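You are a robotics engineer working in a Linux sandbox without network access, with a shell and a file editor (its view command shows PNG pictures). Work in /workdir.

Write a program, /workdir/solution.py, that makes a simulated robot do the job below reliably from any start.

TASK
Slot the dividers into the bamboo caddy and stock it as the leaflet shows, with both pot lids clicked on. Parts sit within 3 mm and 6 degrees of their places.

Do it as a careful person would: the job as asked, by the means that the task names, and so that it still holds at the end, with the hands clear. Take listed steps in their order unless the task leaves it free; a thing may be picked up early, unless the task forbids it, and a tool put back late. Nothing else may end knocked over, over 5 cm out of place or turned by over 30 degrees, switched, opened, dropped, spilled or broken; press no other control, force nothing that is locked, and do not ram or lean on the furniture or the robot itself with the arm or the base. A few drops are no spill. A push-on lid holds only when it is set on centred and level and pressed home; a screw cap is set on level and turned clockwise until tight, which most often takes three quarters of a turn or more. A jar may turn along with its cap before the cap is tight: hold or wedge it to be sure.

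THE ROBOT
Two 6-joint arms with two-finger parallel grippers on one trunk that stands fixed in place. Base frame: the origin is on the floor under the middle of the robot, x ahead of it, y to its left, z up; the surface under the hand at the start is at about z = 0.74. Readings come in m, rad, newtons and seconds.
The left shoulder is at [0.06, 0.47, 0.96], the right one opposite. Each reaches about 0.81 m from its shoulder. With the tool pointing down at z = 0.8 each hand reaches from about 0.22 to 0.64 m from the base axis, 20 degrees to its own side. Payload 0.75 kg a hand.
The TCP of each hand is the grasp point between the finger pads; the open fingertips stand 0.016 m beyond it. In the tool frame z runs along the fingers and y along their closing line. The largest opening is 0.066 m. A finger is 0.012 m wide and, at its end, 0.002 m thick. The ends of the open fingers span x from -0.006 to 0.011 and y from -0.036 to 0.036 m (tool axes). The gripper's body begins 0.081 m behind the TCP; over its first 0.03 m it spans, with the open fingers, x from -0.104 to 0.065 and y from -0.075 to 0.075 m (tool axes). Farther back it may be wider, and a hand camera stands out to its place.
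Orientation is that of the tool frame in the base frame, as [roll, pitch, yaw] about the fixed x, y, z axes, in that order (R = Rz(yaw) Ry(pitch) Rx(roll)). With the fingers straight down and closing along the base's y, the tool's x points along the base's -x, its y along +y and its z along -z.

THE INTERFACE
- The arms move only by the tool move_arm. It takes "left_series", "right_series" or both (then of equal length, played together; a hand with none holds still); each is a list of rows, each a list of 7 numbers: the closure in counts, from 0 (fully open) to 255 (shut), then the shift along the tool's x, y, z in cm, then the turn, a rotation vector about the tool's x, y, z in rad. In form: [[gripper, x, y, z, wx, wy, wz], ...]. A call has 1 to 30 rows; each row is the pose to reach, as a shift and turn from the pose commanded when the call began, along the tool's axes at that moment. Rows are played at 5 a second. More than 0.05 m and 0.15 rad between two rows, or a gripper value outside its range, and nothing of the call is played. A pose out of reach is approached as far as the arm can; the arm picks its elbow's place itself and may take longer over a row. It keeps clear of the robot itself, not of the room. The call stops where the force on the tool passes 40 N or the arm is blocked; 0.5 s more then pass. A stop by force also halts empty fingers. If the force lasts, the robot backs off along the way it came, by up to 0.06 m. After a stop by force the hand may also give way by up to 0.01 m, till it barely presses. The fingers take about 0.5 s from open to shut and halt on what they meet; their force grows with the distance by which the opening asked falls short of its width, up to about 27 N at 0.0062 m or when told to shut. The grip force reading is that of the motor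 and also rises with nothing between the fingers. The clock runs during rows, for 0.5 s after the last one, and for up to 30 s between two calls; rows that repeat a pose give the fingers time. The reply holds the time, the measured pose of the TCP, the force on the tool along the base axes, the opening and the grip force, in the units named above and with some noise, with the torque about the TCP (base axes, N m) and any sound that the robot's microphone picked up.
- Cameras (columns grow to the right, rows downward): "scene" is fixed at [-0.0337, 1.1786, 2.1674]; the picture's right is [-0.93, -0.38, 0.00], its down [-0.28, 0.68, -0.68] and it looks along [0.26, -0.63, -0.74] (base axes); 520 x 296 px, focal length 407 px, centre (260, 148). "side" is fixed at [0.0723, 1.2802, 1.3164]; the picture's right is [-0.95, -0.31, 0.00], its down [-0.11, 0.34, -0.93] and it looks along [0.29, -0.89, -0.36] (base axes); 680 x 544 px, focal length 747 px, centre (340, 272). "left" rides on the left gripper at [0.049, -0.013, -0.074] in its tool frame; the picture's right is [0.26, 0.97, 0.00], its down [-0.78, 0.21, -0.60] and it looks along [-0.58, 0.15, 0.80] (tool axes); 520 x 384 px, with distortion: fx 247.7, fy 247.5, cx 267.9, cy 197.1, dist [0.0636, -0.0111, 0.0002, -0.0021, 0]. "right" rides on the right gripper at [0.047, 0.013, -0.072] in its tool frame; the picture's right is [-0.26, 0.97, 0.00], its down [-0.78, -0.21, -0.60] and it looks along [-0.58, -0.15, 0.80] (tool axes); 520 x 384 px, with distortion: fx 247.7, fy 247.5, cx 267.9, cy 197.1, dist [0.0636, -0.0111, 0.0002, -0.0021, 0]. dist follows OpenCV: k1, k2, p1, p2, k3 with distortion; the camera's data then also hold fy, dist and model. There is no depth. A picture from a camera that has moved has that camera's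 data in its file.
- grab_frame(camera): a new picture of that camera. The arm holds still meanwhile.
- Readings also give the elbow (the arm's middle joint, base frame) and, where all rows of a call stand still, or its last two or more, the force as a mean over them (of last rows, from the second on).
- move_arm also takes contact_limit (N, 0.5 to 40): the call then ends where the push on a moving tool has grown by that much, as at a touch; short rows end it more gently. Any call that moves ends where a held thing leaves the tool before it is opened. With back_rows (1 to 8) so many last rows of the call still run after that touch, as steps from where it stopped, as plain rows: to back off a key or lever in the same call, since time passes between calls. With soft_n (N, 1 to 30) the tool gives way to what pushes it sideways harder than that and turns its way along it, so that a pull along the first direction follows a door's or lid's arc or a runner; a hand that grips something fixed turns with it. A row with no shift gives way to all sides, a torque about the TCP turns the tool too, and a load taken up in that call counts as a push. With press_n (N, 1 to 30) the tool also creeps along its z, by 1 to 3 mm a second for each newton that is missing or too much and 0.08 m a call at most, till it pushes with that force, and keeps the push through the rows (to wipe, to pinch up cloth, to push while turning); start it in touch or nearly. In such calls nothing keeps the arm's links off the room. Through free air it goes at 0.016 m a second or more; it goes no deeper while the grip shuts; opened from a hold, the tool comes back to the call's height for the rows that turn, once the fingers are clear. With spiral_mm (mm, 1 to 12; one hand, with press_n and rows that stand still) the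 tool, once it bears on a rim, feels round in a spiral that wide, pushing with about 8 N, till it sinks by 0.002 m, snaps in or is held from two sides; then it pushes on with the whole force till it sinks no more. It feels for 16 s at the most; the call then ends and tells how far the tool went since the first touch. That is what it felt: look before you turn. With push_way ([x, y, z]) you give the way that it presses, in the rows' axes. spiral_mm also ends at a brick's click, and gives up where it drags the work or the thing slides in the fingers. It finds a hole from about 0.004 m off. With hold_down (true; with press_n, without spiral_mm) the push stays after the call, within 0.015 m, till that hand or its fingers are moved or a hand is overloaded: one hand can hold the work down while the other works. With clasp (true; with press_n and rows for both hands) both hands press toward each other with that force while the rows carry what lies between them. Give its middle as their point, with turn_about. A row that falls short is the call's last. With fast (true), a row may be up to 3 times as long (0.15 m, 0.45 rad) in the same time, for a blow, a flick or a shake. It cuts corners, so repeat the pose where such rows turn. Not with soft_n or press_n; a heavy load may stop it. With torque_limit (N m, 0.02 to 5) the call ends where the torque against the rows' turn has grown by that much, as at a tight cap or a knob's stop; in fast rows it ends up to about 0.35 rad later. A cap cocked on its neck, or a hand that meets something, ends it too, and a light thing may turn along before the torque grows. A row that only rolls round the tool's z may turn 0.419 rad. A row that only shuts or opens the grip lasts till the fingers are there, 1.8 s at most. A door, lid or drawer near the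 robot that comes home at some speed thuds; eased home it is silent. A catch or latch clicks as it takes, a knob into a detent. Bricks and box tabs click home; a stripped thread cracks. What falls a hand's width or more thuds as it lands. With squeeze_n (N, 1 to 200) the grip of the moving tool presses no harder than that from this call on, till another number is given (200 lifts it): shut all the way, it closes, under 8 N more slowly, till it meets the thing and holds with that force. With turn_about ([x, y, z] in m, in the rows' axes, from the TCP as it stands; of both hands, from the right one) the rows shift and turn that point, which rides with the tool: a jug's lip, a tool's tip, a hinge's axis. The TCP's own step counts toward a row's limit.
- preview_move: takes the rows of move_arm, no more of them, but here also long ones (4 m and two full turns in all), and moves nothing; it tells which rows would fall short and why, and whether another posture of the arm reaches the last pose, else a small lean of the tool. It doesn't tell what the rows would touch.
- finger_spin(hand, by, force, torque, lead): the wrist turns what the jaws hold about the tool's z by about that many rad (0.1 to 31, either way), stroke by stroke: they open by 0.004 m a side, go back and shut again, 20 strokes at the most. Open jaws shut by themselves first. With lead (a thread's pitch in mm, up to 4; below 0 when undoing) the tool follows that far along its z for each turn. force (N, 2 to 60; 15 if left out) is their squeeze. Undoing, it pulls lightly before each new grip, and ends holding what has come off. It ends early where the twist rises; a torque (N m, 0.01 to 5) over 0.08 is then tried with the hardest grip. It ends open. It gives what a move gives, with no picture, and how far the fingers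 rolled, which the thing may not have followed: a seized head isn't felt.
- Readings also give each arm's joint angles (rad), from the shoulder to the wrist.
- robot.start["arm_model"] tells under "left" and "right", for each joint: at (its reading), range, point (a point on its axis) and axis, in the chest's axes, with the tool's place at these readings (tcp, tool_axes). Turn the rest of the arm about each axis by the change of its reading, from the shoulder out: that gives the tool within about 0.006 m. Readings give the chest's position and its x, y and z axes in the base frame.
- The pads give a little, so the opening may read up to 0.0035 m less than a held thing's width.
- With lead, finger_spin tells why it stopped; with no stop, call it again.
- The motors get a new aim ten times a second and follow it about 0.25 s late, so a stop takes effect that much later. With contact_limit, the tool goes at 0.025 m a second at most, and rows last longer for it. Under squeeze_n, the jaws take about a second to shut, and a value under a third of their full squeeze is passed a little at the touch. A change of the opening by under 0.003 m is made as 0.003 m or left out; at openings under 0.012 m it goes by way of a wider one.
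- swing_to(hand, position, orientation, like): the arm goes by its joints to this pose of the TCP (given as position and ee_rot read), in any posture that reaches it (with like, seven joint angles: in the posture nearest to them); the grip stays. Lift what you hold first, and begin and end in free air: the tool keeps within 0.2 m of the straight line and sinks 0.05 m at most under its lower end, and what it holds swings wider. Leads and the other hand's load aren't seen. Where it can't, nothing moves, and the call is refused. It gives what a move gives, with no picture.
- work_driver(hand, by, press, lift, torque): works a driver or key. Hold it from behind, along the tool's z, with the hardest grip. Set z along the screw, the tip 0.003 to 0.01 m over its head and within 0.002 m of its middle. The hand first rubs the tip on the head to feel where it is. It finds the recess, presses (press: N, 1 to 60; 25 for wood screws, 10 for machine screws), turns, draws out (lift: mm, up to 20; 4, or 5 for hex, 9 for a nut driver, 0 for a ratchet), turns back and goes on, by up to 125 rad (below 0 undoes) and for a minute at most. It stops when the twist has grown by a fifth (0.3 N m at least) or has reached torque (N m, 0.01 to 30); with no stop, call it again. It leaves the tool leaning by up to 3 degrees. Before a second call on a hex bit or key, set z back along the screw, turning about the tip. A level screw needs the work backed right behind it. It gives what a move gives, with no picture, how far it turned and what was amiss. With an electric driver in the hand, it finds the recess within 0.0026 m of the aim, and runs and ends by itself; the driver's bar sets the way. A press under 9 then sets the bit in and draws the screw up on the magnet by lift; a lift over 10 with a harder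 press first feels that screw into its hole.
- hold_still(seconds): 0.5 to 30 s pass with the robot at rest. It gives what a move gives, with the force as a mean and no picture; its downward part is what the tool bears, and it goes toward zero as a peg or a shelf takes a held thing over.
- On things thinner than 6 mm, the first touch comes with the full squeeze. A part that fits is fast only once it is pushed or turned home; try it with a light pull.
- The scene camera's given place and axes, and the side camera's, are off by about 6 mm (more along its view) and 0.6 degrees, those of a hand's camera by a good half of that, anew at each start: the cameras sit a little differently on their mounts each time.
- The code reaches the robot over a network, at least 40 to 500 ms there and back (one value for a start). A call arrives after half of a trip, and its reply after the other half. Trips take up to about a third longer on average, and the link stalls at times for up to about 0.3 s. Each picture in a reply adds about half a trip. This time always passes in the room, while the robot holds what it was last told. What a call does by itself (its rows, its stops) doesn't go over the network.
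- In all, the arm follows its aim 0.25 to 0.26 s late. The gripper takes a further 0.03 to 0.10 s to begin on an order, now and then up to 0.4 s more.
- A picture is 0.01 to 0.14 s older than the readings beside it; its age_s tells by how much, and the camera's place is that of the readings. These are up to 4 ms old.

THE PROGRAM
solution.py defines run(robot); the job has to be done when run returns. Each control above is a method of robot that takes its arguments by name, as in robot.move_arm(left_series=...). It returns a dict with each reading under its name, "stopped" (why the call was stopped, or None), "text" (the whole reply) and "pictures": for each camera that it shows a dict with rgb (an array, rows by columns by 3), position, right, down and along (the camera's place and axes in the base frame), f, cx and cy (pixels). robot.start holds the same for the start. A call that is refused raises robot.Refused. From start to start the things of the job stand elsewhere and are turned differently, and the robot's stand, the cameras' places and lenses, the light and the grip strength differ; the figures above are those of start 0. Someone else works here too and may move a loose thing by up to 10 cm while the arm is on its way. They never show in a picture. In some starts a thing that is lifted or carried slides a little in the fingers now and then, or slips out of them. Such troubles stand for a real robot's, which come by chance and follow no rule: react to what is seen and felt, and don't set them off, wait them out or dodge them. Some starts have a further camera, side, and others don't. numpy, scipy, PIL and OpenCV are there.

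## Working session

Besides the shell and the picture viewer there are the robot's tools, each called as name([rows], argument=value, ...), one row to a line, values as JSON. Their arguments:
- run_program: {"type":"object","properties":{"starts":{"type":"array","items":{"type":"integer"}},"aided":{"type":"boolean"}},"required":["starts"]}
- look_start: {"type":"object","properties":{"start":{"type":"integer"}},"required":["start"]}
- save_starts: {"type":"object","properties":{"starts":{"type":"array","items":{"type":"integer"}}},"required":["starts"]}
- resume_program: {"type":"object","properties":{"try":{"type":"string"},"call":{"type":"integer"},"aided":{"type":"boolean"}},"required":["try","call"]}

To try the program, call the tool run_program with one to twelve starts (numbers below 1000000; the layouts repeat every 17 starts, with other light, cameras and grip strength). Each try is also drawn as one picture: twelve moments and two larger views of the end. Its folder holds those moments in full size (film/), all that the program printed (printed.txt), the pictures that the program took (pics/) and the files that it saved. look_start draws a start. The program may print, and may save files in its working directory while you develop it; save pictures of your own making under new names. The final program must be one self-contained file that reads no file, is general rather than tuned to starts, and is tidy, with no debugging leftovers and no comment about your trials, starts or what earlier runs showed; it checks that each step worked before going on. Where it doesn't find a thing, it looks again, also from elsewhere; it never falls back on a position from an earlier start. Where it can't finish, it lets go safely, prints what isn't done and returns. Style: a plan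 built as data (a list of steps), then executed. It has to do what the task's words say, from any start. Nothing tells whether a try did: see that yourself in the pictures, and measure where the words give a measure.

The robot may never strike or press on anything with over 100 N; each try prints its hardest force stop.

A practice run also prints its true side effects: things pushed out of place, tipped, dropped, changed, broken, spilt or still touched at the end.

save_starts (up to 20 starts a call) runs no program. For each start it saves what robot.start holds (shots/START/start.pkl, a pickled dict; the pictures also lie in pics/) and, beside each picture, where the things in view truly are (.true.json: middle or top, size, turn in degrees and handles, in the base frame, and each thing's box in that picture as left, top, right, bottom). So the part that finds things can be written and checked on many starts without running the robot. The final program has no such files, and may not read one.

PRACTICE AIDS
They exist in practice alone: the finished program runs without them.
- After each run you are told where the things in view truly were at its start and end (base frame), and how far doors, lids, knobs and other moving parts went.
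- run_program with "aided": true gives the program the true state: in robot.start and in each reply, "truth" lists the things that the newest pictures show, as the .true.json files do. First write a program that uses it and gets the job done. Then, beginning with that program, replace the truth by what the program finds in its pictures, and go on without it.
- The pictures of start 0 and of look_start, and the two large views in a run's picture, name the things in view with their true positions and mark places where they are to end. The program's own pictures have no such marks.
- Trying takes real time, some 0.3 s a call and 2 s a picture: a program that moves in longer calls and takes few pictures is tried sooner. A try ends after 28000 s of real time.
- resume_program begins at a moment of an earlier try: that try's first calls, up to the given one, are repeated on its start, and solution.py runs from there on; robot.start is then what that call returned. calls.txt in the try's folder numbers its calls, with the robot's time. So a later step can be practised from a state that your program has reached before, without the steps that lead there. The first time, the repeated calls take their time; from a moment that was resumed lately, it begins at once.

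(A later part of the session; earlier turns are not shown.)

run_program(starts=[11,14,16,38,40,41,42,43], aided=true)

```text
start 11: the program ran to its end; ended at 1897 s after 866 calls; force stops 0; side effects: none; picture: runs/024_start11/film.png
truly, at the start (base frame, m): bamboo caddy middle [0.439, 0.055, 0.762], turned 96.0 degrees; long divider middle [0.297, 0.063, 0.764], turned -63.0 degrees; short divider middle [0.295, 0.36, 0.764], turned -91.0 degrees; short divider middle [0.335, 0.36, 0.764], turned -91.0 degrees; short divider middle [0.375, 0.359, 0.764], turned -91.0 degrees; mini shampoo middle [0.578, 0.029, 0.785], turned -113.0 degrees; mini conditioner middle [0.6, 0.13, 0.785], turned -23.0 degrees; mini shower gel middle [0.248, -0.198, 0.785], turned 174.0 degrees; mini lotion middle [0.466, -0.13, 0.785], turned -101.0 degrees; swab pot middle [0.38, 0.448, 0.769], turned 89.0 degrees; cotton pad pot middle [0.475, 0.381, 0.769], turned 107.0 degrees; shower cap box middle [0.379, -0.251, 0.77], turned 130.0 degrees; bath cube box middle [0.628, -0.293, 0.77], turned 106.0 degrees; pot lid middle [0.594, 0.219, 0.754], turned 120.0 degrees; pot lid middle [0.305, 0.489, 0.754], turned -21.0 degrees; slotted rest middle [0.297, 0.063, 0.748], turned -63.0 degrees
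truly, at the end (base frame, m): bamboo caddy middle [0.44, 0.053, 0.762], turned 96.0 degrees; long divider middle [0.44, 0.053, 0.766], turned -84.0 degrees; short divider middle [0.435, 0.103, 0.766], turned -174.0 degrees; short divider middle [0.44, 0.053, 0.766], turned -174.0 degrees; short divider middle [0.445, 0.002, 0.766], turned -174.0 degrees; mini shampoo middle [0.422, -0.025, 0.793], turned -106.0 degrees; mini conditioner middle [0.418, 0.025, 0.793], turned -46.0 degrees; mini shower gel middle [0.412, 0.075, 0.793], turned 151.0 degrees; mini lotion middle [0.406, 0.126, 0.793], turned -50.0 degrees; swab pot middle [0.474, -0.021, 0.777], turned 51.0 degrees; cotton pad pot middle [0.458, 0.131, 0.777], turned 84.0 degrees; shower cap box middle [0.468, 0.03, 0.778], turned -174.0 degrees; bath cube box middle [0.463, 0.081, 0.778], turned -174.0 degrees; pot lid middle [0.474, -0.021, 0.813], turned 116.0 degrees; pot lid middle [0.458, 0.131, 0.813], turned -124.0 degrees; slotted rest middle [0.335, 0.36, 0.748], turned -91.0 degrees
False 1.3/1.1 0.7/0.6 0.7/0.6 0.4/0.6 0.2/0.4 0.3/0.4 2.0/2.0 1.0/1.1
True 1.3/1.2 0.6/0.6 0.7/0.6 0.5/0.6 0.1/0.4 0.3/0.4 0.8/0.8 1.0/1.2
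The caddy is stocked and both lids are clicked on.
calls 866 clock 1897.0 cpu 109 wall 1233

start 14: the program ran to its end; ended at 1490 s after 771 calls; force stops 0; side effects: none; picture: runs/024_start14/film.png
truly, at the start (base frame, m): bamboo caddy middle [0.403, 0.032, 0.762], turned 103.0 degrees; long divider middle [0.266, 0.134, 0.764], turned -100.0 degrees; short divider middle [0.213, 0.337, 0.764], turned -82.0 degrees; short divider middle [0.252, 0.342, 0.764], turned -82.0 degrees; short divider middle [0.292, 0.348, 0.764], turned -82.0 degrees; mini shampoo middle [0.427, -0.185, 0.785], turned 48.0 degrees; mini conditioner middle [0.486, -0.274, 0.785], turned -46.0 degrees; mini shower gel middle [0.53, -0.139, 0.785], turned -22.0 degrees; mini lotion middle [0.577, -0.036, 0.785], turned 16.0 degrees; swab pot middle [0.43, 0.283, 0.769], turned 146.0 degrees; cotton pad pot middle [0.48, 0.206, 0.769], turned -30.0 degrees; shower cap box middle [0.539, 0.124, 0.77], turned 66.0 degrees; bath cube box middle [0.257, -0.161, 0.77], turned 136.0 degrees; pot lid middle [0.559, 0.288, 0.754], turned 138.0 degrees; pot lid middle [0.383, 0.472, 0.754], turned -133.0 degrees; slotted rest middle [0.266, 0.134, 0.748], turned -100.0 degrees
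truly, at the end (base frame, m): bamboo caddy middle [0.404, 0.03, 0.762], turned 103.0 degrees; long divider middle [0.404, 0.03, 0.766], turned -77.0 degrees; short divider middle [0.392, 0.079, 0.766], turned -166.0 degrees; short divider middle [0.404, 0.03, 0.766], turned -167.0 degrees; short divider middle [0.416, -0.02, 0.766], turned -167.0 degrees; mini shampoo middle [0.396, -0.049, 0.793], turned 45.0 degrees; mini conditioner middle [0.386, -0.002, 0.793], turned -33.0 degrees; mini shower gel middle [0.372, 0.05, 0.793], turned 21.0 degrees; mini lotion middle [0.363, 0.097, 0.793], turned 13.0 degrees; swab pot middle [0.446, -0.039, 0.777], turned 143.0 degrees; cotton pad pot middle [0.411, 0.108, 0.777], turned -58.0 degrees; shower cap box middle [0.434, 0.011, 0.778], turned 103.0 degrees; bath cube box middle [0.423, 0.06, 0.778], turned 105.0 degrees; pot lid middle [0.446, -0.039, 0.813], turned 121.0 degrees; pot lid middle [0.411, 0.108, 0.813], turned 142.0 degrees; slotted rest middle [0.253, 0.342, 0.748], turned -82.0 degrees
T: pad pot isn't where it was.
True 1.9/1.5 1.4/1.7 1.7/1.7 2.0/2.1 0.5/0.7 1.0/0.7 0.3/0.5 1.4/2.3
The caddy is stocked and both lids are clicked on.
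calls 771 clock 1490.2 cpu 121 wall 1035

start 16: the program ran to its end; ended at 1342 s after 744 calls; force stops 0; side effects: none; picture: runs/024_start16/film.png
truly, at the start (base frame, m): bamboo caddy middle [0.519, 0.114, 0.762], turned 110.0 degrees; long divider middle [0.342, 0.086, 0.764], turned -92.0 degrees; short divider middle [0.288, 0.308, 0.764], turned -99.0 degrees; short divider middle [0.328, 0.301, 0.764], turned -99.0 degrees; short divider middle [0.367, 0.295, 0.764], turned -99.0 degrees; mini shampoo middle [0.423, -0.168, 0.785], turned -166.0 degrees; mini conditioner middle [0.538, -0.192, 0.785], turned -1.0 degrees; mini shower gel middle [0.611, -0.062, 0.785], turned 20.0 degrees; mini lotion middle [0.424, -0.071, 0.785], turned -24.0 degrees; swab pot middle [0.388, 0.193, 0.769], turned 166.0 degrees; cotton pad pot middle [0.439, 0.284, 0.769], turned 158.0 degrees; shower cap box middle [0.354, -0.128, 0.77], turned 19.0 degrees; bath cube box middle [0.319, -0.246, 0.77], turned 47.0 degrees; pot lid middle [0.482, 0.378, 0.754], turned 95.0 degrees; pot lid middle [0.442, 0.498, 0.754], turned 40.0 degrees; slotted rest middle [0.328, 0.301, 0.748], turned -99.0 degrees
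truly, at the end (base frame, m): bamboo caddy middle [0.519, 0.113, 0.762], turned 110.0 degrees; long divider middle [0.519, 0.113, 0.766], turned -70.0 degrees; short divider middle [0.502, 0.161, 0.766], turned -160.0 degrees; short divider middle [0.519, 0.113, 0.766], turned -160.0 degrees; short divider middle [0.536, 0.065, 0.766], turned -160.0 degrees; mini shampoo middle [0.52, 0.033, 0.793], turned 169.0 degrees; mini conditioner middle [0.503, 0.08, 0.793], turned 33.0 degrees; mini shower gel middle [0.486, 0.13, 0.793], turned 40.0 degrees; mini lotion middle [0.47, 0.177, 0.793], turned -34.0 degrees; swab pot middle [0.568, 0.051, 0.777], turned -155.0 degrees; cotton pad pot middle [0.517, 0.194, 0.777], turned 177.0 degrees; shower cap box middle [0.551, 0.098, 0.778], turned 20.0 degrees; bath cube box middle [0.534, 0.147, 0.778], turned 109.0 degrees; pot lid middle [0.568, 0.051, 0.813], turned 109.0 degrees; pot lid middle [0.517, 0.194, 0.813], turned 43.0 degrees; slotted rest middle [0.324, 0.302, 0.748], turned -99.0 degrees
False 0.8/0.9 0.1/0.7 1.1/1.6 1.6/0.9 0.4/0.7 2.3/2.6 1.1/1.7 0.9/0.5
True 0.8/0.9 0.1/0.7 1.1/1.6 1.6/0.9 0.3/0.7 1.2/1.5 1.0/1.6 1.0/0.5
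The caddy is stocked and both lids are clicked on.
calls 744 clock 1341.8 cpu 100 wall 928

start 38: the program ran to its end; ended at 2112 s after 940 calls; force stops 0; side effects: none; picture: runs/024_start38/film.png
truly, at the start (base frame, m): bamboo caddy middle [0.518, 0.005, 0.762], turned 109.0 degrees; long divider middle [0.367, -0.01, 0.764], turned -75.0 degrees; short divider middle [0.359, 0.216, 0.764], turned -72.0 degrees; short divider middle [0.397, 0.228, 0.764], turned -72.0 degrees; short divider middle [0.435, 0.241, 0.764], turned -72.0 degrees; mini shampoo middle [0.677, 0.065, 0.785], turned -175.0 degrees; mini conditioner middle [0.506, -0.291, 0.785], turned -53.0 degrees; mini shower gel middle [0.654, -0.094, 0.785], turned 13.0 degrees; mini lotion middle [0.64, -0.373, 0.785], turned 110.0 degrees; swab pot middle [0.632, 0.188, 0.769], turned 96.0 degrees; cotton pad pot middle [0.549, 0.234, 0.769], turned -116.0 degrees; shower cap box middle [0.378, -0.435, 0.77], turned 72.0 degrees; bath cube box middle [0.428, -0.191, 0.77], turned -12.0 degrees; pot lid middle [0.72, 0.281, 0.754], turned -166.0 degrees; pot lid middle [0.574, 0.302, 0.754], turned 79.0 degrees; slotted rest middle [0.367, -0.01, 0.748], turned -75.0 degrees
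truly, at the end (base frame, m): bamboo caddy middle [0.527, 0.004, 0.762], turned 106.0 degrees; long divider middle [0.526, 0.004, 0.766], turned -74.0 degrees; short divider middle [0.512, 0.053, 0.766], turned -164.0 degrees; short divider middle [0.526, 0.004, 0.766], turned -164.0 degrees; short divider middle [0.54, -0.045, 0.766], turned -164.0 degrees; mini shampoo middle [0.522, -0.076, 0.793], turned 169.0 degrees; mini conditioner middle [0.508, -0.028, 0.793], turned -8.0 degrees; mini shower gel middle [0.495, 0.022, 0.793], turned 13.0 degrees; mini lotion middle [0.481, 0.071, 0.793], turned 171.0 degrees; swab pot middle [0.57, -0.063, 0.777], turned 103.0 degrees; cotton pad pot middle [0.53, 0.085, 0.777], turned -119.0 degrees; shower cap box middle [0.557, -0.013, 0.778], turned -164.0 degrees; bath cube box middle [0.545, 0.035, 0.778], turned 14.0 degrees; pot lid middle [0.53, 0.085, 0.813], turned 141.0 degrees; pot lid middle [0.57, -0.063, 0.813], turned 36.0 degrees; slotted rest middle [0.396, 0.228, 0.748], turned -72.0 degrees
True 0.8/1.0 0.6/1.4 1.1/0.7 0.4/1.0 1.1/1.6 1.1/0.5 1.7/2.0 0.6/1.2
The caddy is stocked and both lids are clicked on.
calls 940 clock 2111.9 cpu 110 wall 1371

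start 40: the program ran to its end; ended at 1320 s after 715 calls; force stops 0; side effects: none; picture: runs/024_start40/film.png
truly, at the start (base frame, m): bamboo caddy middle [0.384, -0.047, 0.762], turned -78.0 degrees; long divider middle [0.228, 0.042, 0.764], turned -102.0 degrees; short divider middle [0.273, 0.249, 0.764], turned -86.0 degrees; short divider middle [0.313, 0.252, 0.764], turned -86.0 degrees; short divider middle [0.353, 0.254, 0.764], turned -86.0 degrees; mini shampoo middle [0.585, -0.212, 0.785], turned 41.0 degrees; mini conditioner middle [0.519, -0.111, 0.785], turned 36.0 degrees; mini shower gel middle [0.442, -0.434, 0.785], turned -176.0 degrees; mini lotion middle [0.571, -0.028, 0.785], turned 147.0 degrees; swab pot middle [0.36, 0.117, 0.769], turned 4.0 degrees; cotton pad pot middle [0.523, 0.044, 0.769], turned 121.0 degrees; shower cap box middle [0.399, -0.248, 0.77], turned 123.0 degrees; bath cube box middle [0.302, -0.291, 0.77], turned -161.0 degrees; pot lid middle [0.364, 0.364, 0.754], turned -104.0 degrees; pot lid middle [0.482, 0.255, 0.754], turned -145.0 degrees; slotted rest middle [0.228, 0.042, 0.748], turned -102.0 degrees
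truly, at the end (base frame, m): bamboo caddy middle [0.386, -0.047, 0.762], turned -78.0 degrees; long divider middle [0.386, -0.047, 0.766], turned -78.0 degrees; short divider middle [0.397, -0.096, 0.766], turned -168.0 degrees; short divider middle [0.386, -0.047, 0.766], turned -168.0 degrees; short divider middle [0.375, 0.003, 0.766], turned -168.0 degrees; mini shampoo middle [0.396, 0.033, 0.793], turned 84.0 degrees; mini conditioner middle [0.405, -0.016, 0.793], turned 63.0 degrees; mini shower gel middle [0.416, -0.065, 0.793], turned -174.0 degrees; mini lotion middle [0.427, -0.115, 0.793], turned 174.0 degrees; swab pot middle [0.345, 0.022, 0.777], turned -12.0 degrees; cotton pad pot middle [0.379, -0.126, 0.777], turned 149.0 degrees; shower cap box middle [0.355, -0.026, 0.778], turned 102.0 degrees; bath cube box middle [0.367, -0.077, 0.778], turned -168.0 degrees; pot lid middle [0.379, -0.126, 0.813], turned -122.0 degrees; pot lid middle [0.345, 0.022, 0.813], turned -147.0 degrees; slotted rest middle [0.313, 0.253, 0.748], turned -86.0 degrees
True 1.3/1.5 0.7/0.8 1.2/1.5 1.3/1.3 1.1/1.7 0.4/0.6 0.9/0.4 1.4/1.9
The caddy is stocked and both lids are clicked on.
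calls 715 clock 1320.3 cpu 98 wall 921

start 41: the program ran to its end; ended at 1397 s after 750 calls; force stops 0; side effects: none; picture: runs/024_start41/film.png
truly, at the start (base frame, m): bamboo caddy middle [0.471, -0.005, 0.762], turned 170.0 degrees; long divider middle [0.284, -0.107, 0.764], turned -95.0 degrees; short divider middle [0.309, 0.203, 0.764], turned -123.0 degrees; short divider middle [0.342, 0.182, 0.764], turned -123.0 degrees; short divider middle [0.376, 0.16, 0.764], turned -123.0 degrees; mini shampoo middle [0.489, -0.236, 0.785], turned 46.0 degrees; mini conditioner middle [0.583, -0.414, 0.785], turned -151.0 degrees; mini shower gel middle [0.407, -0.203, 0.785], turned -14.0 degrees; mini lotion middle [0.364, -0.505, 0.785], turned -160.0 degrees; swab pot middle [0.364, 0.37, 0.769], turned -128.0 degrees; cotton pad pot middle [0.55, 0.156, 0.769], turned -173.0 degrees; shower cap box middle [0.411, -0.406, 0.77], turned -21.0 degrees; bath cube box middle [0.491, -0.137, 0.77], turned 26.0 degrees; pot lid middle [0.637, 0.201, 0.754], turned 82.0 degrees; pot lid middle [0.61, 0.336, 0.754], turned -155.0 degrees; slotted rest middle [0.342, 0.182, 0.748], turned -123.0 degrees
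truly, at the end (base frame, m): bamboo caddy middle [0.472, -0.004, 0.762], turned 170.0 degrees; long divider middle [0.472, -0.004, 0.766], turned -10.0 degrees; short divider middle [0.421, 0.004, 0.766], turned -100.0 degrees; short divider middle [0.471, -0.005, 0.766], turned -100.0 degrees; short divider middle [0.522, -0.013, 0.766], turned -100.0 degrees; mini shampoo middle [0.543, -0.042, 0.793], turned 36.0 degrees; mini conditioner middle [0.492, -0.033, 0.793], turned -100.0 degrees; mini shower gel middle [0.442, -0.025, 0.793], turned 22.0 degrees; mini lotion middle [0.392, -0.016, 0.793], turned -64.0 degrees; swab pot middle [0.551, 0.008, 0.777], turned 174.0 degrees; cotton pad pot middle [0.401, 0.033, 0.777], turned 145.0 degrees; shower cap box middle [0.5, 0.017, 0.778], turned -9.0 degrees; bath cube box middle [0.451, 0.026, 0.778], turned -10.0 degrees; pot lid middle [0.551, 0.008, 0.813], turned 84.0 degrees; pot lid middle [0.401, 0.033, 0.813], turned 138.0 degrees; slotted rest middle [0.342, 0.182, 0.748], turned -122.0 degrees
T: pad pot isn't where it was.
True 0.3/0.3 0.9/1.0 0.3/0.6 0.4/0.6 0.9/1.4 0.7/0.6 0.5/0.8 0.8/0.8
The caddy is stocked and both lids are clicked on.
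calls 750 clock 1397.2 cpu 111 wall 967

start 42: the program ran to its end; ended at 1482 s after 736 calls; force stops 0; side effects: none; picture: runs/024_start42/film.png
truly, at the start (base frame, m): bamboo caddy middle [0.469, 0.159, 0.762], turned 12.0 degrees; long divider middle [0.23, 0.034, 0.764], turned -84.0 degrees; short divider middle [0.289, 0.305, 0.764], turned -66.0 degrees; short divider middle [0.325, 0.321, 0.764], turned -66.0 degrees; short divider middle [0.362, 0.337, 0.764], turned -66.0 degrees; mini shampoo middle [0.234, -0.222, 0.785], turned -177.0 degrees; mini conditioner middle [0.478, -0.185, 0.785], turned -122.0 degrees; mini shower gel middle [0.362, -0.238, 0.785], turned -12.0 degrees; mini lotion middle [0.408, -0.027, 0.785], turned 8.0 degrees; swab pot middle [0.571, 0.417, 0.769], turned -167.0 degrees; cotton pad pot middle [0.479, 0.552, 0.769], turned -118.0 degrees; shower cap box middle [0.356, -0.094, 0.77], turned 11.0 degrees; bath cube box middle [0.304, 0.011, 0.77], turned 161.0 degrees; pot lid middle [0.259, 0.431, 0.754], turned 115.0 degrees; pot lid middle [0.511, 0.347, 0.754], turned -111.0 degrees; slotted rest middle [0.23, 0.034, 0.748], turned -84.0 degrees
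truly, at the end (base frame, m): bamboo caddy middle [0.469, 0.159, 0.762], turned 12.0 degrees; long divider middle [0.469, 0.159, 0.766], turned 12.0 degrees; short divider middle [0.519, 0.169, 0.766], turned -78.0 degrees; short divider middle [0.419, 0.149, 0.766], turned -78.0 degrees; short divider middle [0.469, 0.159, 0.766], turned -78.0 degrees; mini shampoo middle [0.389, 0.168, 0.793], turned -165.0 degrees; mini conditioner middle [0.44, 0.178, 0.793], turned -36.0 degrees; mini shower gel middle [0.488, 0.188, 0.793], turned 91.0 degrees; mini lotion middle [0.538, 0.2, 0.793], turned 50.0 degrees; swab pot middle [0.398, 0.118, 0.777], turned 160.0 degrees; cotton pad pot middle [0.549, 0.152, 0.777], turned -179.0 degrees; shower cap box middle [0.448, 0.128, 0.778], turned 11.0 degrees; bath cube box middle [0.499, 0.138, 0.778], turned -167.0 degrees; pot lid middle [0.549, 0.152, 0.813], turned -154.0 degrees; pot lid middle [0.398, 0.118, 0.813], turned -157.0 degrees; slotted rest middle [0.325, 0.322, 0.748], turned -66.0 degrees
T: bath cube box isn't where it was.
True 0.7/0.3 1.7/1.4 1.8/1.4 0.7/0.4 1.7/1.6 1.7/1.5 1.0/1.7 1.8/1.7
The caddy is stocked and both lids are clicked on.
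calls 736 clock 1481.6 cpu 98 wall 1013

start 43: the program ran to its end; ended at 1685 s after 836 calls; force stops 0; side effects: none; picture: runs/024_start43/film.png
truly, at the start (base frame, m): bamboo caddy middle [0.415, 0.154, 0.762], turned -95.0 degrees; long divider middle [0.229, 0.132, 0.764], turned -87.0 degrees; short divider middle [0.268, 0.362, 0.764], turned -92.0 degrees; short divider middle [0.308, 0.36, 0.764], turned -92.0 degrees; short divider middle [0.348, 0.359, 0.764], turned -92.0 degrees; mini shampoo middle [0.388, -0.123, 0.785], turned -76.0 degrees; mini conditioner middle [0.28, -0.209, 0.785], turned -95.0 degrees; mini shower gel middle [0.325, -0.298, 0.785], turned 55.0 degrees; mini lotion middle [0.545, 0.204, 0.785], turned -46.0 degrees; swab pot middle [0.493, 0.485, 0.769], turned 117.0 degrees; cotton pad pot middle [0.279, 0.564, 0.769], turned 71.0 degrees; shower cap box middle [0.28, -0.015, 0.77], turned 128.0 degrees; bath cube box middle [0.489, -0.183, 0.77], turned -149.0 degrees; pot lid middle [0.322, 0.491, 0.754], turned -44.0 degrees; pot lid middle [0.518, 0.34, 0.754], turned -175.0 degrees; slotted rest middle [0.308, 0.36, 0.748], turned -92.0 degrees
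truly, at the end (base frame, m): bamboo caddy middle [0.421, 0.151, 0.762], turned -95.0 degrees; long divider middle [0.422, 0.151, 0.766], turned -95.0 degrees; short divider middle [0.418, 0.1, 0.766], turned 175.0 degrees; short divider middle [0.422, 0.151, 0.766], turned 175.0 degrees; short divider middle [0.426, 0.201, 0.766], turned 175.0 degrees; mini shampoo middle [0.455, 0.224, 0.793], turned -20.0 degrees; mini conditioner middle [0.449, 0.174, 0.793], turned -71.0 degrees; mini shower gel middle [0.443, 0.123, 0.793], turned 97.0 degrees; mini lotion middle [0.44, 0.073, 0.793], turned -66.0 degrees; swab pot middle [0.403, 0.229, 0.777], turned 67.0 degrees; cotton pad pot middle [0.389, 0.078, 0.777], turned -26.0 degrees; shower cap box middle [0.399, 0.177, 0.778], turned 176.0 degrees; bath cube box middle [0.393, 0.13, 0.778], turned 174.0 degrees; pot lid middle [0.389, 0.078, 0.813], turned -132.0 degrees; pot lid middle [0.403, 0.229, 0.813], turned -179.0 degrees; slotted rest middle [0.308, 0.361, 0.748], turned -92.0 degrees
True 1.4/2.6 0.4/0.6 1.2/1.4 1.0/0.4 1.3/2.0 1.9/2.4 0.3/1.2 0.9/1.2
The caddy is stocked and both lids are clicked on.
calls 836 clock 1684.7 cpu 102 wall 1122
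```

```bash
cd /workdir && ls && wc -l src/*.py && cat build.sh && cat src/g_plan.py
```

```text
build.sh
dev
pics
runs
shots
solution.py
src
start0
   140 src/a_geometry.py
   164 src/b_shapes.py
   455 src/c_vision.py
   315 src/d_search.py
   162 src/e_arm.py
   373 src/f_planning.py
    41 src/g_plan.py
   550 src/h_job.py
  2200 total
#!/bin/bash
cd /workdir; cat src/*.py > solution.py; for f in "$@"; do cat dev/$f.py >> solution.py; done; python -c "import ast;ast.parse(open('/workdir/solution.py').read())"

# ----------------------------------------------------------------- the job

@dataclass(frozen=True)
class Step:
    """Put a part (any one whose name begins so) at x, y, z in mm and a yaw in degrees on its base, within so many mm."""
    part: str
    base: str
    place: tuple
    within: float = field(default=2, compare=False)

    @property
    def seat(self):
        return frame(np.array(self.place[:3]) * MM, (0, 0, self.place[3] * DEG))


def cell(column, row):
    """A compartment, counted from the left as seen from the plate."""
    return (column - 2.5) * PITCH, {"front": -0.5, "back": 0.5}[row] * PITCH, FLOOR, 0


TOLERANCE, LOOSELY = 3, 6
PLAN = [
    Step("long divider", "caddy", (0, 0, FLOOR, 0)),
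    Step("short divider", "caddy", (-PITCH, 0, FLOOR, 90)),
    Step("short divider", "caddy", (0, 0, FLOOR, 90)),
    Step("short divider", "caddy", (PITCH, 0, FLOOR, 90)),
    Step("shampoo", "caddy", cell(1, "back")),
    Step("conditioner", "caddy", cell(2, "back")),
    Step("shower gel", "caddy", cell(3, "back")),
    Step("lotion", "caddy", cell(4, "back")),
    Step("shower cap box", "caddy", cell(2, "front")),
    Step("bath cube box", "caddy", cell(3, "front")),
    Step("swab pot", "caddy", cell(1, "front"), within=LOOSELY),
    Step("pad pot", "caddy", cell(4, "front"), within=LOOSELY),
    # Pressing a lid home shifts its pot, so each pot is centred by the knob afterwards.
    Step("lid", "swab pot", (0, 0, RIM - PLUG, 0)),
    Step("swab pot", "caddy", cell(1, "front")),
    Step("lid", "pad pot", (0, 0, RIM - PLUG, 0)),
    Step("pad pot", "caddy", cell(4, "front")),
]
```

```bash
cd /workdir && cat src/h_job.py
```

```text
TRIES, TROUBLES = 24, 8
TCP = np.eye(4)
HOVER = 4 * MM
# Standard deviations in the tool's axes: of a fresh hold, of its creeping, and of a slip.
IN_HAND = np.array([1.2 * MM, 0.2 * MM, 1.2 * MM, 0.3 * DEG, 2 * DEG, 0.15 * DEG])
CREEPING = np.array([1 * MM, 0.05 * MM, 1 * MM, 0.1 * DEG, 3 * DEG, 0.05 * DEG])
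SLIPPING = np.array([5 * MM, 0.1 * MM, 5 * MM, 0.2 * DEG, 10 * DEG, 0.1 * DEG])
PINCHED = spread(2, 2, 5, 5)
NUDGED = spread(1, 0, 0, 0.5)
SHOVED = spread(6, 0, 0, 4)
LET_GO = spread(1.5, 0.3, 0.1, 1.5)
IN_GROOVE = np.array([0.5 * MM, 0.3 * MM, 0.2 * MM, 0.3 * DEG, 0.1 * DEG, 0.1 * DEG])
SEARCH = np.array([(0, 0), (0, 0), (0.7, 1), (-0.7, -1), (1, -1.5), (-1, 1.5)]) * MM


def movable(thing):
    """What would be shifted with a thing: the rest that it stands in, or only itself."""
    return thing.carrier if getattr(thing.carrier, "kind", None) == "rest" else thing


class Robot:
    """Both arms: how they get about, look and search."""

    def __init__(self, robot):
        self.world = World(make_things())
        self.named = {thing.name: thing for thing in self.world.things}
        self.arms = {side: Arm(robot, side, self.world) for side in SIDES}
        self.caddy, self.out, self.swings = self.named["caddy"], set(SIDES), itertools.count(50, 73)
        self.vouched = None  # a thing that a search found just where it had been missed
        self.pinched = None  # a thing that is held by its body, till the other hand takes it over
        self.taken_at = {}   # for each hand, its pose at the last pick
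        for thing in self.world.things:
            if thing.kind == "divider":
                self.world.loosen(thing, IN_REST, np.eye(4))

    def held(self, arm):
        return next((thing for thing in self.world.things if thing.carrier == arm.side), None)

    def stock(self):
        return [thing for thing in self.world.things if thing.carrier is self.caddy and thing.kind != "divider"]

    def travel(self, arm, joints):
        points, thing = hand_points(arm.opening), self.held(arm)
        if thing:
            points = np.concatenate([points, place(self.world.local(thing), thing.shape.skin(8 * MM))])
        self.out.add(arm.side)
        arm.follow(route(self.world, arm.side, joints, points), 0.02 if thing else 0.04)
        if not arm.anchored:
            arm.anchor()

    def park(self, side):
        if side in self.out:
            self.travel(self.arms[side], backward(side, frame((0.27, 0.5 * SIDES[side], 1.05)) @ tool_turn(0, 0)))
            self.out.remove(side)

    def rise(self, arm, height):
        arm.reach(along(Z, height) @ self.world.tool(arm.side), TCP, learn=False)

    def look(self, arm, *watched):
        """Take a picture and measure what it shows, the stock and the watched things even if they have jumped.

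        Gives the share of edges found, for each thing in view.
        """
        world, view = self.world, arm.picture()
        edge_on = [thing for thing in world.things if thing.kind == "divider" and thing.carrier == arm.side]
        support = world.measure(view, [thing for thing in world.found() if thing.kind != "leaflet" and thing not in edge_on])
        for thing in support:
            if thing.carrier in SIDES and thing in watched:
                jumps = [(size * SLIPPING, inverse(world.local(thing))) for size in (1, 2.5)]
            else:
                jumps = [(SHOVED,)] if thing in watched or thing in self.stock() and support[thing] < SEEN else []
            for jump in jumps:
                if support[thing] < WELL_SEEN:
                    support[thing] = world.refit(view, thing, support[thing], *jump)
        return support

    def face(self, side, spots, distance, swing, pitch, lowest=0.0):
        """Aim a camera at some spots, swung aside from the way the arm reaches to them. Gives the arm, if it can."""
        arm, spots = self.arms[side], np.atleast_2d(spots)
        away = spots.mean(0) - shoulder_of(side)
        joints = viewpoint(self.world, arm, spots, distance, np.arctan2(away[Y], away[X]) + swing, pitch, lowest)
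        if joints is None or self.held(arm):
            return None
        self.travel(arm, joints)
        if arm.counts:
            arm.set_fingers(FULL_OPENING)
        return arm

    def pictures(self, side, shots, lowest):
        """Pictures for a list of (spots, distance, swing, pitch)."""
        self.park(OTHER[side])
        return [arm.picture() for shot in shots if (arm := self.face(side, *shot, lowest))]

    def idle(self):
        return [side for side in SIDES if not self.held(self.arms[side])]

    def sweep(self):
        """Pictures of the table from well above everything, from other sides each time."""
        views, swing = [], next(self.swings) * DEG
        for side in self.idle():
            spots = [np.array([x, y * SIDES[side], 0.76]) for y in (0.42, 0.12) for x in (0.32, 0.58)]
            views += self.pictures(side, [(spot, 0.38, turn, 25 * DEG) for turn, order in ((swing, 1), (-swing, -1))
                                          for spot in spots[::order]], 0.92)
        return views

    def survey(self):
        """Calibrate both arms and find everything."""
        world, views = self.world, []
        for arm in self.arms.values():
            arm.aim = backward(arm.side, along(Z, 0.03) @ forward(arm.side, arm.joints))
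            arm.anchor()
        for _ in range(3):
            views += self.sweep()
            for side in SIDES:
                world.find_fingers([view for view in views if view.side == side])
            if not world.knows(self.caddy):
                views += self.find_caddy(views)
            missing = [thing for thing in world.things if thing.base is None and world.knows(self.caddy)]
            for thing in sorted(missing, key=lambda thing: thing.kind in ("rest", "lid")):
                identify(world, thing, views, standing(world, thing, views))
            if len(world.found()) == len(world.things):
                break
        if not world.knows(self.caddy):
            raise Trouble("the caddy isn't found")
        world.mark_table()

    def find_caddy(self, views):
        """Find the leaflet and the caddy, and calibrate on the caddy from nearby. Gives the new pictures."""
        world, close = self.world, []
        for thing in (self.caddy, self.named["leaflet"]):
            guess(world, thing, views)
        if world.knows(self.caddy):
            middle = world.pose(self.caddy)[:3, 3] + (0, 0, 0.02)
            for side in list(SIDES)[::-1]:
                close += self.pictures(side, [(middle, 0.22, swing * DEG, 30 * DEG) for swing in (-120, -45, 45, 120)], 0.87)
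            if not calibrate(world, self.caddy, views + close):
                self.caddy.base = None
            elif plate_ahead(world, self.caddy, views + close) < 0:
                world.turn(self.caddy, np.pi)
            guess(world, self.named["leaflet"], views + close)
        return close

    def circle(self, pose, distance):
        """Pictures of a place from four sides, other ones each time."""
        spot = np.append(pose[:2, 3], TABLE_Z + 0.03)
        side = min(self.idle(), key=lambda side: length(spot - shoulder_of(side)))
        swings = sorted(wrap(next(self.swings) * DEG) for _ in range(4))
        return self.pictures(side, [(spot, distance, swing, 25 * DEG) for swing in swings], 0.89)

    def search(self, thing, seats):
        """Look for a thing in ever wider circles round where it was last, then all over the table."""
        world, views = self.world, []
        seats = seats + stopovers(world, thing) if thing.kind == "divider" else seats
        for distance, reach, enough in ((0.22, 0.13, 0.65), (0.33, 0.2, 0.6), (0.33, 0.28, 0.55), (None, 1.5, 0.48)):
            views += self.circle(thing.last, distance) if distance else self.sweep()
            if identify(world, thing, views, anywhere(world, thing, views, seats, reach), enough):
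                self.vouched = thing if length((world.pose(thing) - thing.last)[:3, 3]) < 6 * MM else None
                return
        raise Trouble(f"the {thing.name} isn't found")

    def expect(self, thing, support):
        """Make sure that a picture showed a thing; else it counts as lost, or the rest that it stands in does."""
        if support.get(thing, 0) < GLIMPSED and thing.carrier not in SIDES and movable(thing) is not self.vouched:
            self.world.lose(movable(thing))
            raise Trouble(f"the {thing.name} isn't where it was")

    def take(self, arm, thing, grasp, width):
        """Close in on a thing from its stand-off, looking on the way, and grip it."""
        world, over = self.world, functools.partial(lead_in, self.world, thing, grasp)
        for wider, height in ((6 * MM, 0.026), (0, 0.016)):
            arm.set_fingers(width + PICK_PLAY + wider)
            world.loosen(movable(thing), NUDGED)
            self.expect(thing, self.look(arm, movable(thing)))
            arm.reach(over(height), TCP)
        arm.trim(over(0.01), TCP, spread(1.5, 4, 1.5, 1.5))
        for height in (0.005, 0):
            arm.reach(over(height), TCP)
        arm.set_fingers(0, GRIPS[thing.kind].squeeze)
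        if not width / 2 < arm.opening < width + 2.5 * MM:
            arm.set_fingers(width + PICK_PLAY)
            if thing.carrier not in SIDES:
                world.lose(thing)
            raise Trouble(f"the fingers missed the {thing.name}")
        hold = inverse(world.pose(thing)) @ world.tool(arm.side)
        world.put(thing, world.tool(arm.side) @ inverse(squared_up(thing, hold, arm.opening)), IN_HAND, arm.side, hold)
        self.pinched = None

    def pick(self, thing, side, grasp, width):
        world, arm = self.world, self.arms[side]
        self.park(OTHER[side])
        self.travel(arm, world.joints_for(side, lead_in(world, thing, grasp, STAND_OFF, STAND_OFF)))
        self.take(arm, thing, grasp, width)
        self.taken_at[side] = world.tool(side)

    def hand_over(self, thing, target):
        """Pass a pinched thing to the other hand, which takes it by its top."""
        world, giver, taker = self.world, self.arms[thing.carrier], self.arms[OTHER[thing.carrier]]
        self.rise(giver, 0.02)
        self.park(taker.side)
        world.loosen(thing, PINCHED)
        self.look(giver, thing)
        cost, offer, grasp = plan_handover(world, giver.side, thing, inverse(world.local(thing)), giver.opening,
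                                           onward_costs(world, taker.side, thing, target))
        if not np.isfinite(cost):
            raise Trouble(f"the {thing.name} can't be passed on as it is held")
        self.travel(giver, world.joints_for(giver.side, offer @ inverse(world.local(thing))))
        self.travel(taker, world.joints_for(taker.side, lead_in(world, thing, grasp, STAND_OFF, WITHDRAWN)))
        world.loosen(thing, PINCHED)
        for arm in (taker, giver):
            self.look(arm, thing)
        try:
            taker.reach(lead_in(world, thing, grasp, STAND_OFF, STAND_OFF), TCP, pace=0.01)
            self.take(taker, thing, grasp, width_across(thing, grasp))
            giver.set_fingers(giver.opening + PICK_PLAY)
        finally:
            free = OTHER[thing.carrier]
            self.arms[free].reach(world.tool(free) @ along(Z, -WITHDRAWN), TCP, learn=False)

    def lay_back(self, thing):
        """Leave a pinched thing lying where it was taken."""
        arm = self.arms[thing.carrier]
        self.park(OTHER[arm.side])
        self.travel(arm, self.world.joints_for(arm.side, along(Z, STAND_OFF) @ self.taken_at[arm.side]))
        arm.reach(along(Z, HOVER) @ self.taken_at[arm.side], TCP)
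        arm.set_fingers(arm.opening + PICK_PLAY)
        self.world.lose(thing)
        self.rise(arm, STAND_OFF)

    def recover(self):
        """After trouble: see what the hands still hold, and lift them clear."""
        for arm in self.arms.values():
            thing = self.held(arm)
            if thing and arm.opening < GRIPS[thing.kind].width * MM / 2:
                self.world.lose(thing)
            if self.world.tool(arm.side)[Z, 3] < 0.88:
                self.rise(arm, 0.05)
            if not arm.anchored:
                arm.anchor()


class Placing:
    """Putting down a held thing at a seat on a base, or on the table, while the other hand's camera watches."""

    def __init__(self, robot, thing, base, seat):
        self.robot, self.world, self.thing, self.base, self.seat = robot, robot.world, thing, base, seat
        self.arm = self.watcher = robot.arms[thing.carrier]
        self.snug, self.snaps = bool(base) and thing.kind in ("divider", "lid"), self.arm.snaps
        self.closing = self.snug and thing.kind == "lid"
        self.entry, self.drop = 0 if base is None else base.shape.height - seat[Z, 3], 0
        half = thing.shape.high[X]
        self.limits = {"divider": np.array([1.5 * MM, 0.6 * MM, 3.5 * MM, 1.2 * DEG, 2 * MM / half, 0.6 * MM / half]),
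                       "lid": spread(0.5, 3.5, 1.2, 10)}.get(thing.kind, spread(1.2, 3.5, 1.5, 1.5))

    def goal(self, height=0.0):
        return along(Z, height) @ self.world.place_on(self.base, self.seat)

    def hold(self):
        return self.world.local(self.thing)

    def miss(self):
        return step_of(inverse(self.goal()) @ self.world.pose(self.thing))

    def lower(self, height, learn=False):
        return self.arm.reach(self.goal(height), self.hold(), self.limits, 3 * MM, learn)

    def foot_heights(self):
        """How high the corners of the thing's foot are above its seat."""
        corners = self.thing.shape.corners
        return place(nudge(self.miss()), corners[corners[:, Z] < 0.1 * MM])[:, Z]

    def inside(self):
        """Whether the thing's foot is past the rim of its seat."""
        miss = self.miss()
        return (self.foot_heights().max() < self.entry - (1 if self.thing.kind == "lid" else 4) * MM
                and length(miss[:2]) < 0.01 and abs(miss[5]) < 15 * DEG)

    def caged(self):
        """Whether the thing is so far in its compartment that it can only drop into place."""
        return self.base is not None and not self.snug and self.inside()

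    def watch(self, *arms):
        """Measure the thing and its base anew, as either may have given way."""
        below = [thing for thing in dict.fromkeys((self.robot.caddy, self.base)) if self.base]
        self.world.loosen(self.thing, CREEPING, inverse(self.hold()))
        for thing in below:
            self.world.loosen(thing, NUDGED)
        supports = [self.robot.look(arm, *below[-1:], self.thing) for arm in dict.fromkeys(arms)]
        return {thing: max(support.get(thing, 0) for support in supports) for thing in below + [self.thing]}

    def approach(self):
        """Bring the thing over its seat, unless it is in there already, and the other hand's camera beside it."""
        shape = self.thing.shape
        if not self.inside():
            self.robot.rise(self.arm, 0.02)
            self.robot.park(OTHER[self.arm.side])
            self.robot.travel(self.arm, self.world.joints_for(self.arm.side, self.goal(self.entry + 0.022) @ inverse(self.hold())))
        corners = shape.middle + 0.45 * (shape.high - shape.low) * np.column_stack(combinations(*[(-1, 1)] * 3))
        spots = place(self.goal(self.entry / 2 if self.inside() else self.entry + HOVER), corners)
        self.watcher = self.robot.face(OTHER[self.arm.side], spots, 0.19, 0, 45 * DEG) or self.arm
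        support = self.watch(self.arm, self.watcher)
        if self.base:
            self.robot.expect(self.base if self.base.kind == "rest" else self.robot.caddy, support)
        (cost,), (self.drop,) = release_cost(self.world, self.thing, self.goal()[None])
        if not np.isfinite(cost):
            if not self.caged():
                raise Trouble(f"the {self.thing.name} has slid too far in the fingers")
            self.drop = max(self.miss()[Z] - HOVER, 0)

    def enter(self):
        """Get the thing's foot past the rim, trying a little to the side where it catches."""
        for aside in SEARCH:
            self.lower(self.entry + HOVER + 3 * MM, learn=True)
            for _ in range(3):
                crossing = self.goal(self.entry - MM) @ frame((*aside, 0))
                self.arm.trim(crossing, self.hold(), self.limits, HOVER + MM)
                before = self.miss()
                if self.snug:
                    self.watch(self.watcher)
                if length((self.miss() - before) / self.limits) < 0.9:
                    break
            self.arm.dip(self.foot_heights().max() - self.entry + 4 * MM, self.hold())
            if self.thing.kind != "lid":
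                self.lower(self.entry - 9 * MM)
            self.watch(self.watcher)
            if self.snapped() or self.inside():
                return
            self.lower(self.entry + 0.012)
            self.watch(self.arm, self.watcher)
        raise Trouble(f"the {self.thing.name} doesn't go in")

    def slide_home(self):
        """Lower a divider down its grooves, with a light push if it stays high."""
        for height in (18 * MM, 9 * MM):
            if height < self.miss()[Z] - 3 * MM:
                self.lower(height)
                self.watch(self.watcher)
        for force in (0, 12, 12, 16):
            self.lower(-1.5 * MM)
            if force:
                self.arm.press(self.hold(), force)
            self.watch(self.watcher)
            if self.miss()[Z] < 2.5 * MM:
                return
            if force:
                self.lower(self.miss()[Z] + 6 * MM)
        raise Trouble(f"the {self.thing.name} sticks on its way down")

    def centre(self):
        """Bring a loose thing just over the middle of its compartment, unless it meets something on the way."""
        hold = self.hold()
        self.lower(self.drop + HOVER)
        for tries in range(4):
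            self.arm.trim(self.goal(self.drop + HOVER), self.hold(), spread(0.6, 2.5, 1.5, 1.5))
            self.watch(self.watcher)
            slid = length(step_of(inverse(hold) @ self.hold()) / SLIPPING) > 1
            if slid or length(self.miss()[:2]) < (1 + 0.2 * tries) * MM:
                return

    def set_down(self):
        """Lower a thing till it stands on the table."""
        for _ in range(3):
            self.lower(HOVER + 2 * MM)
            self.arm.dip(max(self.foot_heights().min() + MM, 0), self.hold())
            self.watch(self.watcher)
            if self.foot_heights().min() < HOVER:
                return
        raise Trouble(f"the {self.thing.name} sticks on its way down")

    def snapped(self):
        return self.arm.snaps > self.snaps

    def click_on(self):
        """Press a lid home; where it doesn't snap, let it settle level between the fingers and press again."""
        for force in (28, 32, 34):
            if not self.snapped():
                self.arm.press(self.hold(), force)
            if self.snapped():
                return
            self.arm.set_fingers(self.arm.opening + RELEASE_PLAY)
            self.arm.set_fingers(0, GRIPS["lid"].squeeze)
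            self.watch(self.watcher)
            if self.foot_heights().max() < MM:
                return
            if not self.inside():
                break
        raise Trouble(f"the {self.thing.name} doesn't click on")

    def let_go(self):
        """Open the fingers, lift them and see that the thing stays. A lid that is on is one thing with its pot."""
        world, thing, base, grooved = self.world, self.thing, self.base, self.thing.kind == "divider"
        pose = self.goal() @ nudge(self.miss() * (1, 1, 0, 0, 0, 1) * (not grooved))
        self.arm.set_fingers(release_opening(world, thing, max(GRIPS[thing.kind].width * MM, self.arm.opening)))
        if self.closing:
            world.things.remove(thing)
            thing, base, pose = base, base.carrier, pose @ inverse(self.seat)
            thing.kind, thing.shape = "closed pot", closed_pot(thing.colour)
        world.put(thing, pose, IN_GROOVE if grooved else LET_GO, base)
        self.robot.rise(self.arm, 0.025)
        if base:
            world.loosen(base, NUDGED)
        supports = [self.robot.look(arm, thing).get(thing, 0) for arm in dict.fromkeys((self.arm, self.watcher))]
        if max(supports) < SEEN:
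            world.lose(thing)
            raise Trouble(f"the {thing.name} isn't where it was put")

    def run(self):
        self.approach()
        try:
            if self.base and not self.inside():
                self.enter()
            (self.click_on if self.closing else self.slide_home if self.snug else self.centre if self.base else self.set_down)()
        except Trouble:
            if not (self.snapped() if self.closing else self.caged()):
                raise
        self.let_go()


class Job:
    """Carries out steps of the plan, each till the pictures show it done."""

    def __init__(self, robot):
        self.robot, self.world, self.parts = robot, robot.world, {}

    def part_for(self, step):
        """The thing that a step is about; of several alike, the nearest."""
        if step not in self.parts:
            target = self.world.place_on(self.robot.named[step.base], step.seat)
            spare = [thing for thing in self.world.things
                     if thing.name.startswith(step.part) and thing not in self.parts.values()]
            self.parts[step] = min(spare, key=lambda thing: length((self.world.pose(thing) - target)[:3, 3])
                                   if self.world.knows(thing) else np.inf)
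        return self.parts[step]

    def done(self, step, within):
        thing, base = self.parts.get(step), self.robot.named[step.base]
        if step.part == "lid":
            return base.kind == "closed pot"
        if thing is None or thing.carrier is not base:
            return False
        pose = inverse(step.seat) @ self.world.local(thing)
        turned = 0 if thing.kind in ROUND else abs(wrap(yaw_of(pose), YAW_PERIOD[thing.kind] * DEG))
        return length(pose[:3, 3]) < within * MM and max(lean_of(pose), turned) < 2 * within * DEG

    def locate(self, thing):
        """Search for a thing that is lost, or for what it stands in."""
        if thing.base is None:
            seats = [(self.robot.named[step.base], step.seat) for step, part in self.parts.items() if part is thing]
            self.robot.search(thing, [seat for seat in seats if self.world.knows(seat[0])])
        elif not self.world.knows(thing):
            self.locate(thing.carrier)

    def fetch(self, thing, base, seat):
        """Carry a thing to its seat or to a stop on the way; one that can't be taken by its top is only picked up."""
        world, target = self.world, self.world.place_on(base, seat)
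        way = plan_transfer(world, thing, target) if lean_of(world.pose(thing)) < TOPPLED else None
        if way:
            base, seat = way.stopover or (base, seat)
            self.robot.pick(thing, way.side, way.grasp, width_across(thing, way.grasp))
            Placing(self.robot, thing, base, seat @ about(Z, way.turn)).run()
        elif rescue := plan_rescue(world, thing, target):
            self.robot.pick(thing, *rescue)
            self.robot.pinched = thing
        else:
            world.lose(thing)
            raise Trouble(f"no hand can bring the {thing.name} to its place")

    def put_aside(self, thing):
        if thing is self.robot.pinched:
            self.robot.lay_back(thing)
        else:
            Placing(self.robot, thing, *plan_release(self.world, thing)).run()

    def advance(self, step, afresh):
        """Bring a step's part to its place, or a stage nearer to it; afresh, a part in a hand is put aside first."""
        world, base = self.world, self.robot.named[step.base]
        for needed in (self.robot.caddy, base):
            self.locate(needed)
        thing, target = self.part_for(step), world.place_on(base, step.seat)
        if not world.knows(thing):
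            self.locate(thing)
        elif thing.carrier not in SIDES:
            self.fetch(thing, base, step.seat)
        elif thing is self.robot.pinched and not afresh:
            self.robot.hand_over(thing, target)
        else:
            turns = about(Z, turns_of(thing))
            costs, _ = release_cost(world, thing, target @ turns)
            if afresh or not np.isfinite(costs.min()):
                self.put_aside(thing)
            else:
                Placing(self.robot, thing, base, step.seat @ turns[costs.argmin()]).run()

    def carry_out(self, step):
        """Work at a step till it is done; after some tries, a part that stands loosely in its place will do for now."""
        troubles = 0
        for tries in itertools.count():
            if self.done(step, step.within if tries < 3 else LOOSELY):
                return
            if tries == TRIES or troubles == TROUBLES:
                raise Trouble(f"the {step.part} could not be put in its place")
            try:
                self.advance(step, afresh=troubles % 3 == 2)
            except Trouble as trouble:
                print(f"Trying again, as {trouble}.")
                troubles += 1
                self.robot.recover()

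    def inspect(self):
        """Measure the stocked caddy anew, from several sides. Tells whether every step still holds."""
        world, caddy, stock = self.world, self.robot.caddy, self.robot.stock()
        for thing in [caddy] + stock:
            world.loosen(thing, NUDGED)
        spots, supports = place(world.pose(caddy), np.array([(x, 0, 0.06) for x in (-0.08, 0, 0.08)])), []
        for side in SIDES:
            self.robot.park(OTHER[side])
            for swing in (-100, 0, 100):
                if arm := self.robot.face(side, spots, 0.18, swing * DEG, 25 * DEG):
                    supports.append(self.robot.look(arm, caddy))
        for thing in stock:
            if max(support.get(thing, 0) for support in supports) < SEEN:
                world.lose(thing)
                self.locate(thing)
        return all(self.done(step, step.within) for step in PLAN)

    def leave(self):
        """Put down whatever is still held, and take the hands clear."""
        for side, arm in self.robot.arms.items():
            try:
                if thing := self.robot.held(arm):
                    self.put_aside(thing)
                self.robot.park(side)
            except Trouble as trouble:
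                print(f"The {side} hand stays where it is, as {trouble}.")
                arm.set_fingers(FULL_OPENING)


def run(robot):
    job = Job(Robot(robot))
    try:
        job.robot.survey()
        for _ in range(3):
            for step in PLAN:
                job.carry_out(step)
            if job.inspect():
                break
    except Trouble as trouble:
        print(f"Stopping, as {trouble}.")
    job.leave()
    undone = [f"{step.part} on the {step.base}" for step in dict.fromkeys(PLAN) if not job.done(step, TOLERANCE)]
    print("Not done: " + ", ".join(undone) if undone else "The caddy is stocked and both lids are clicked on.")
```

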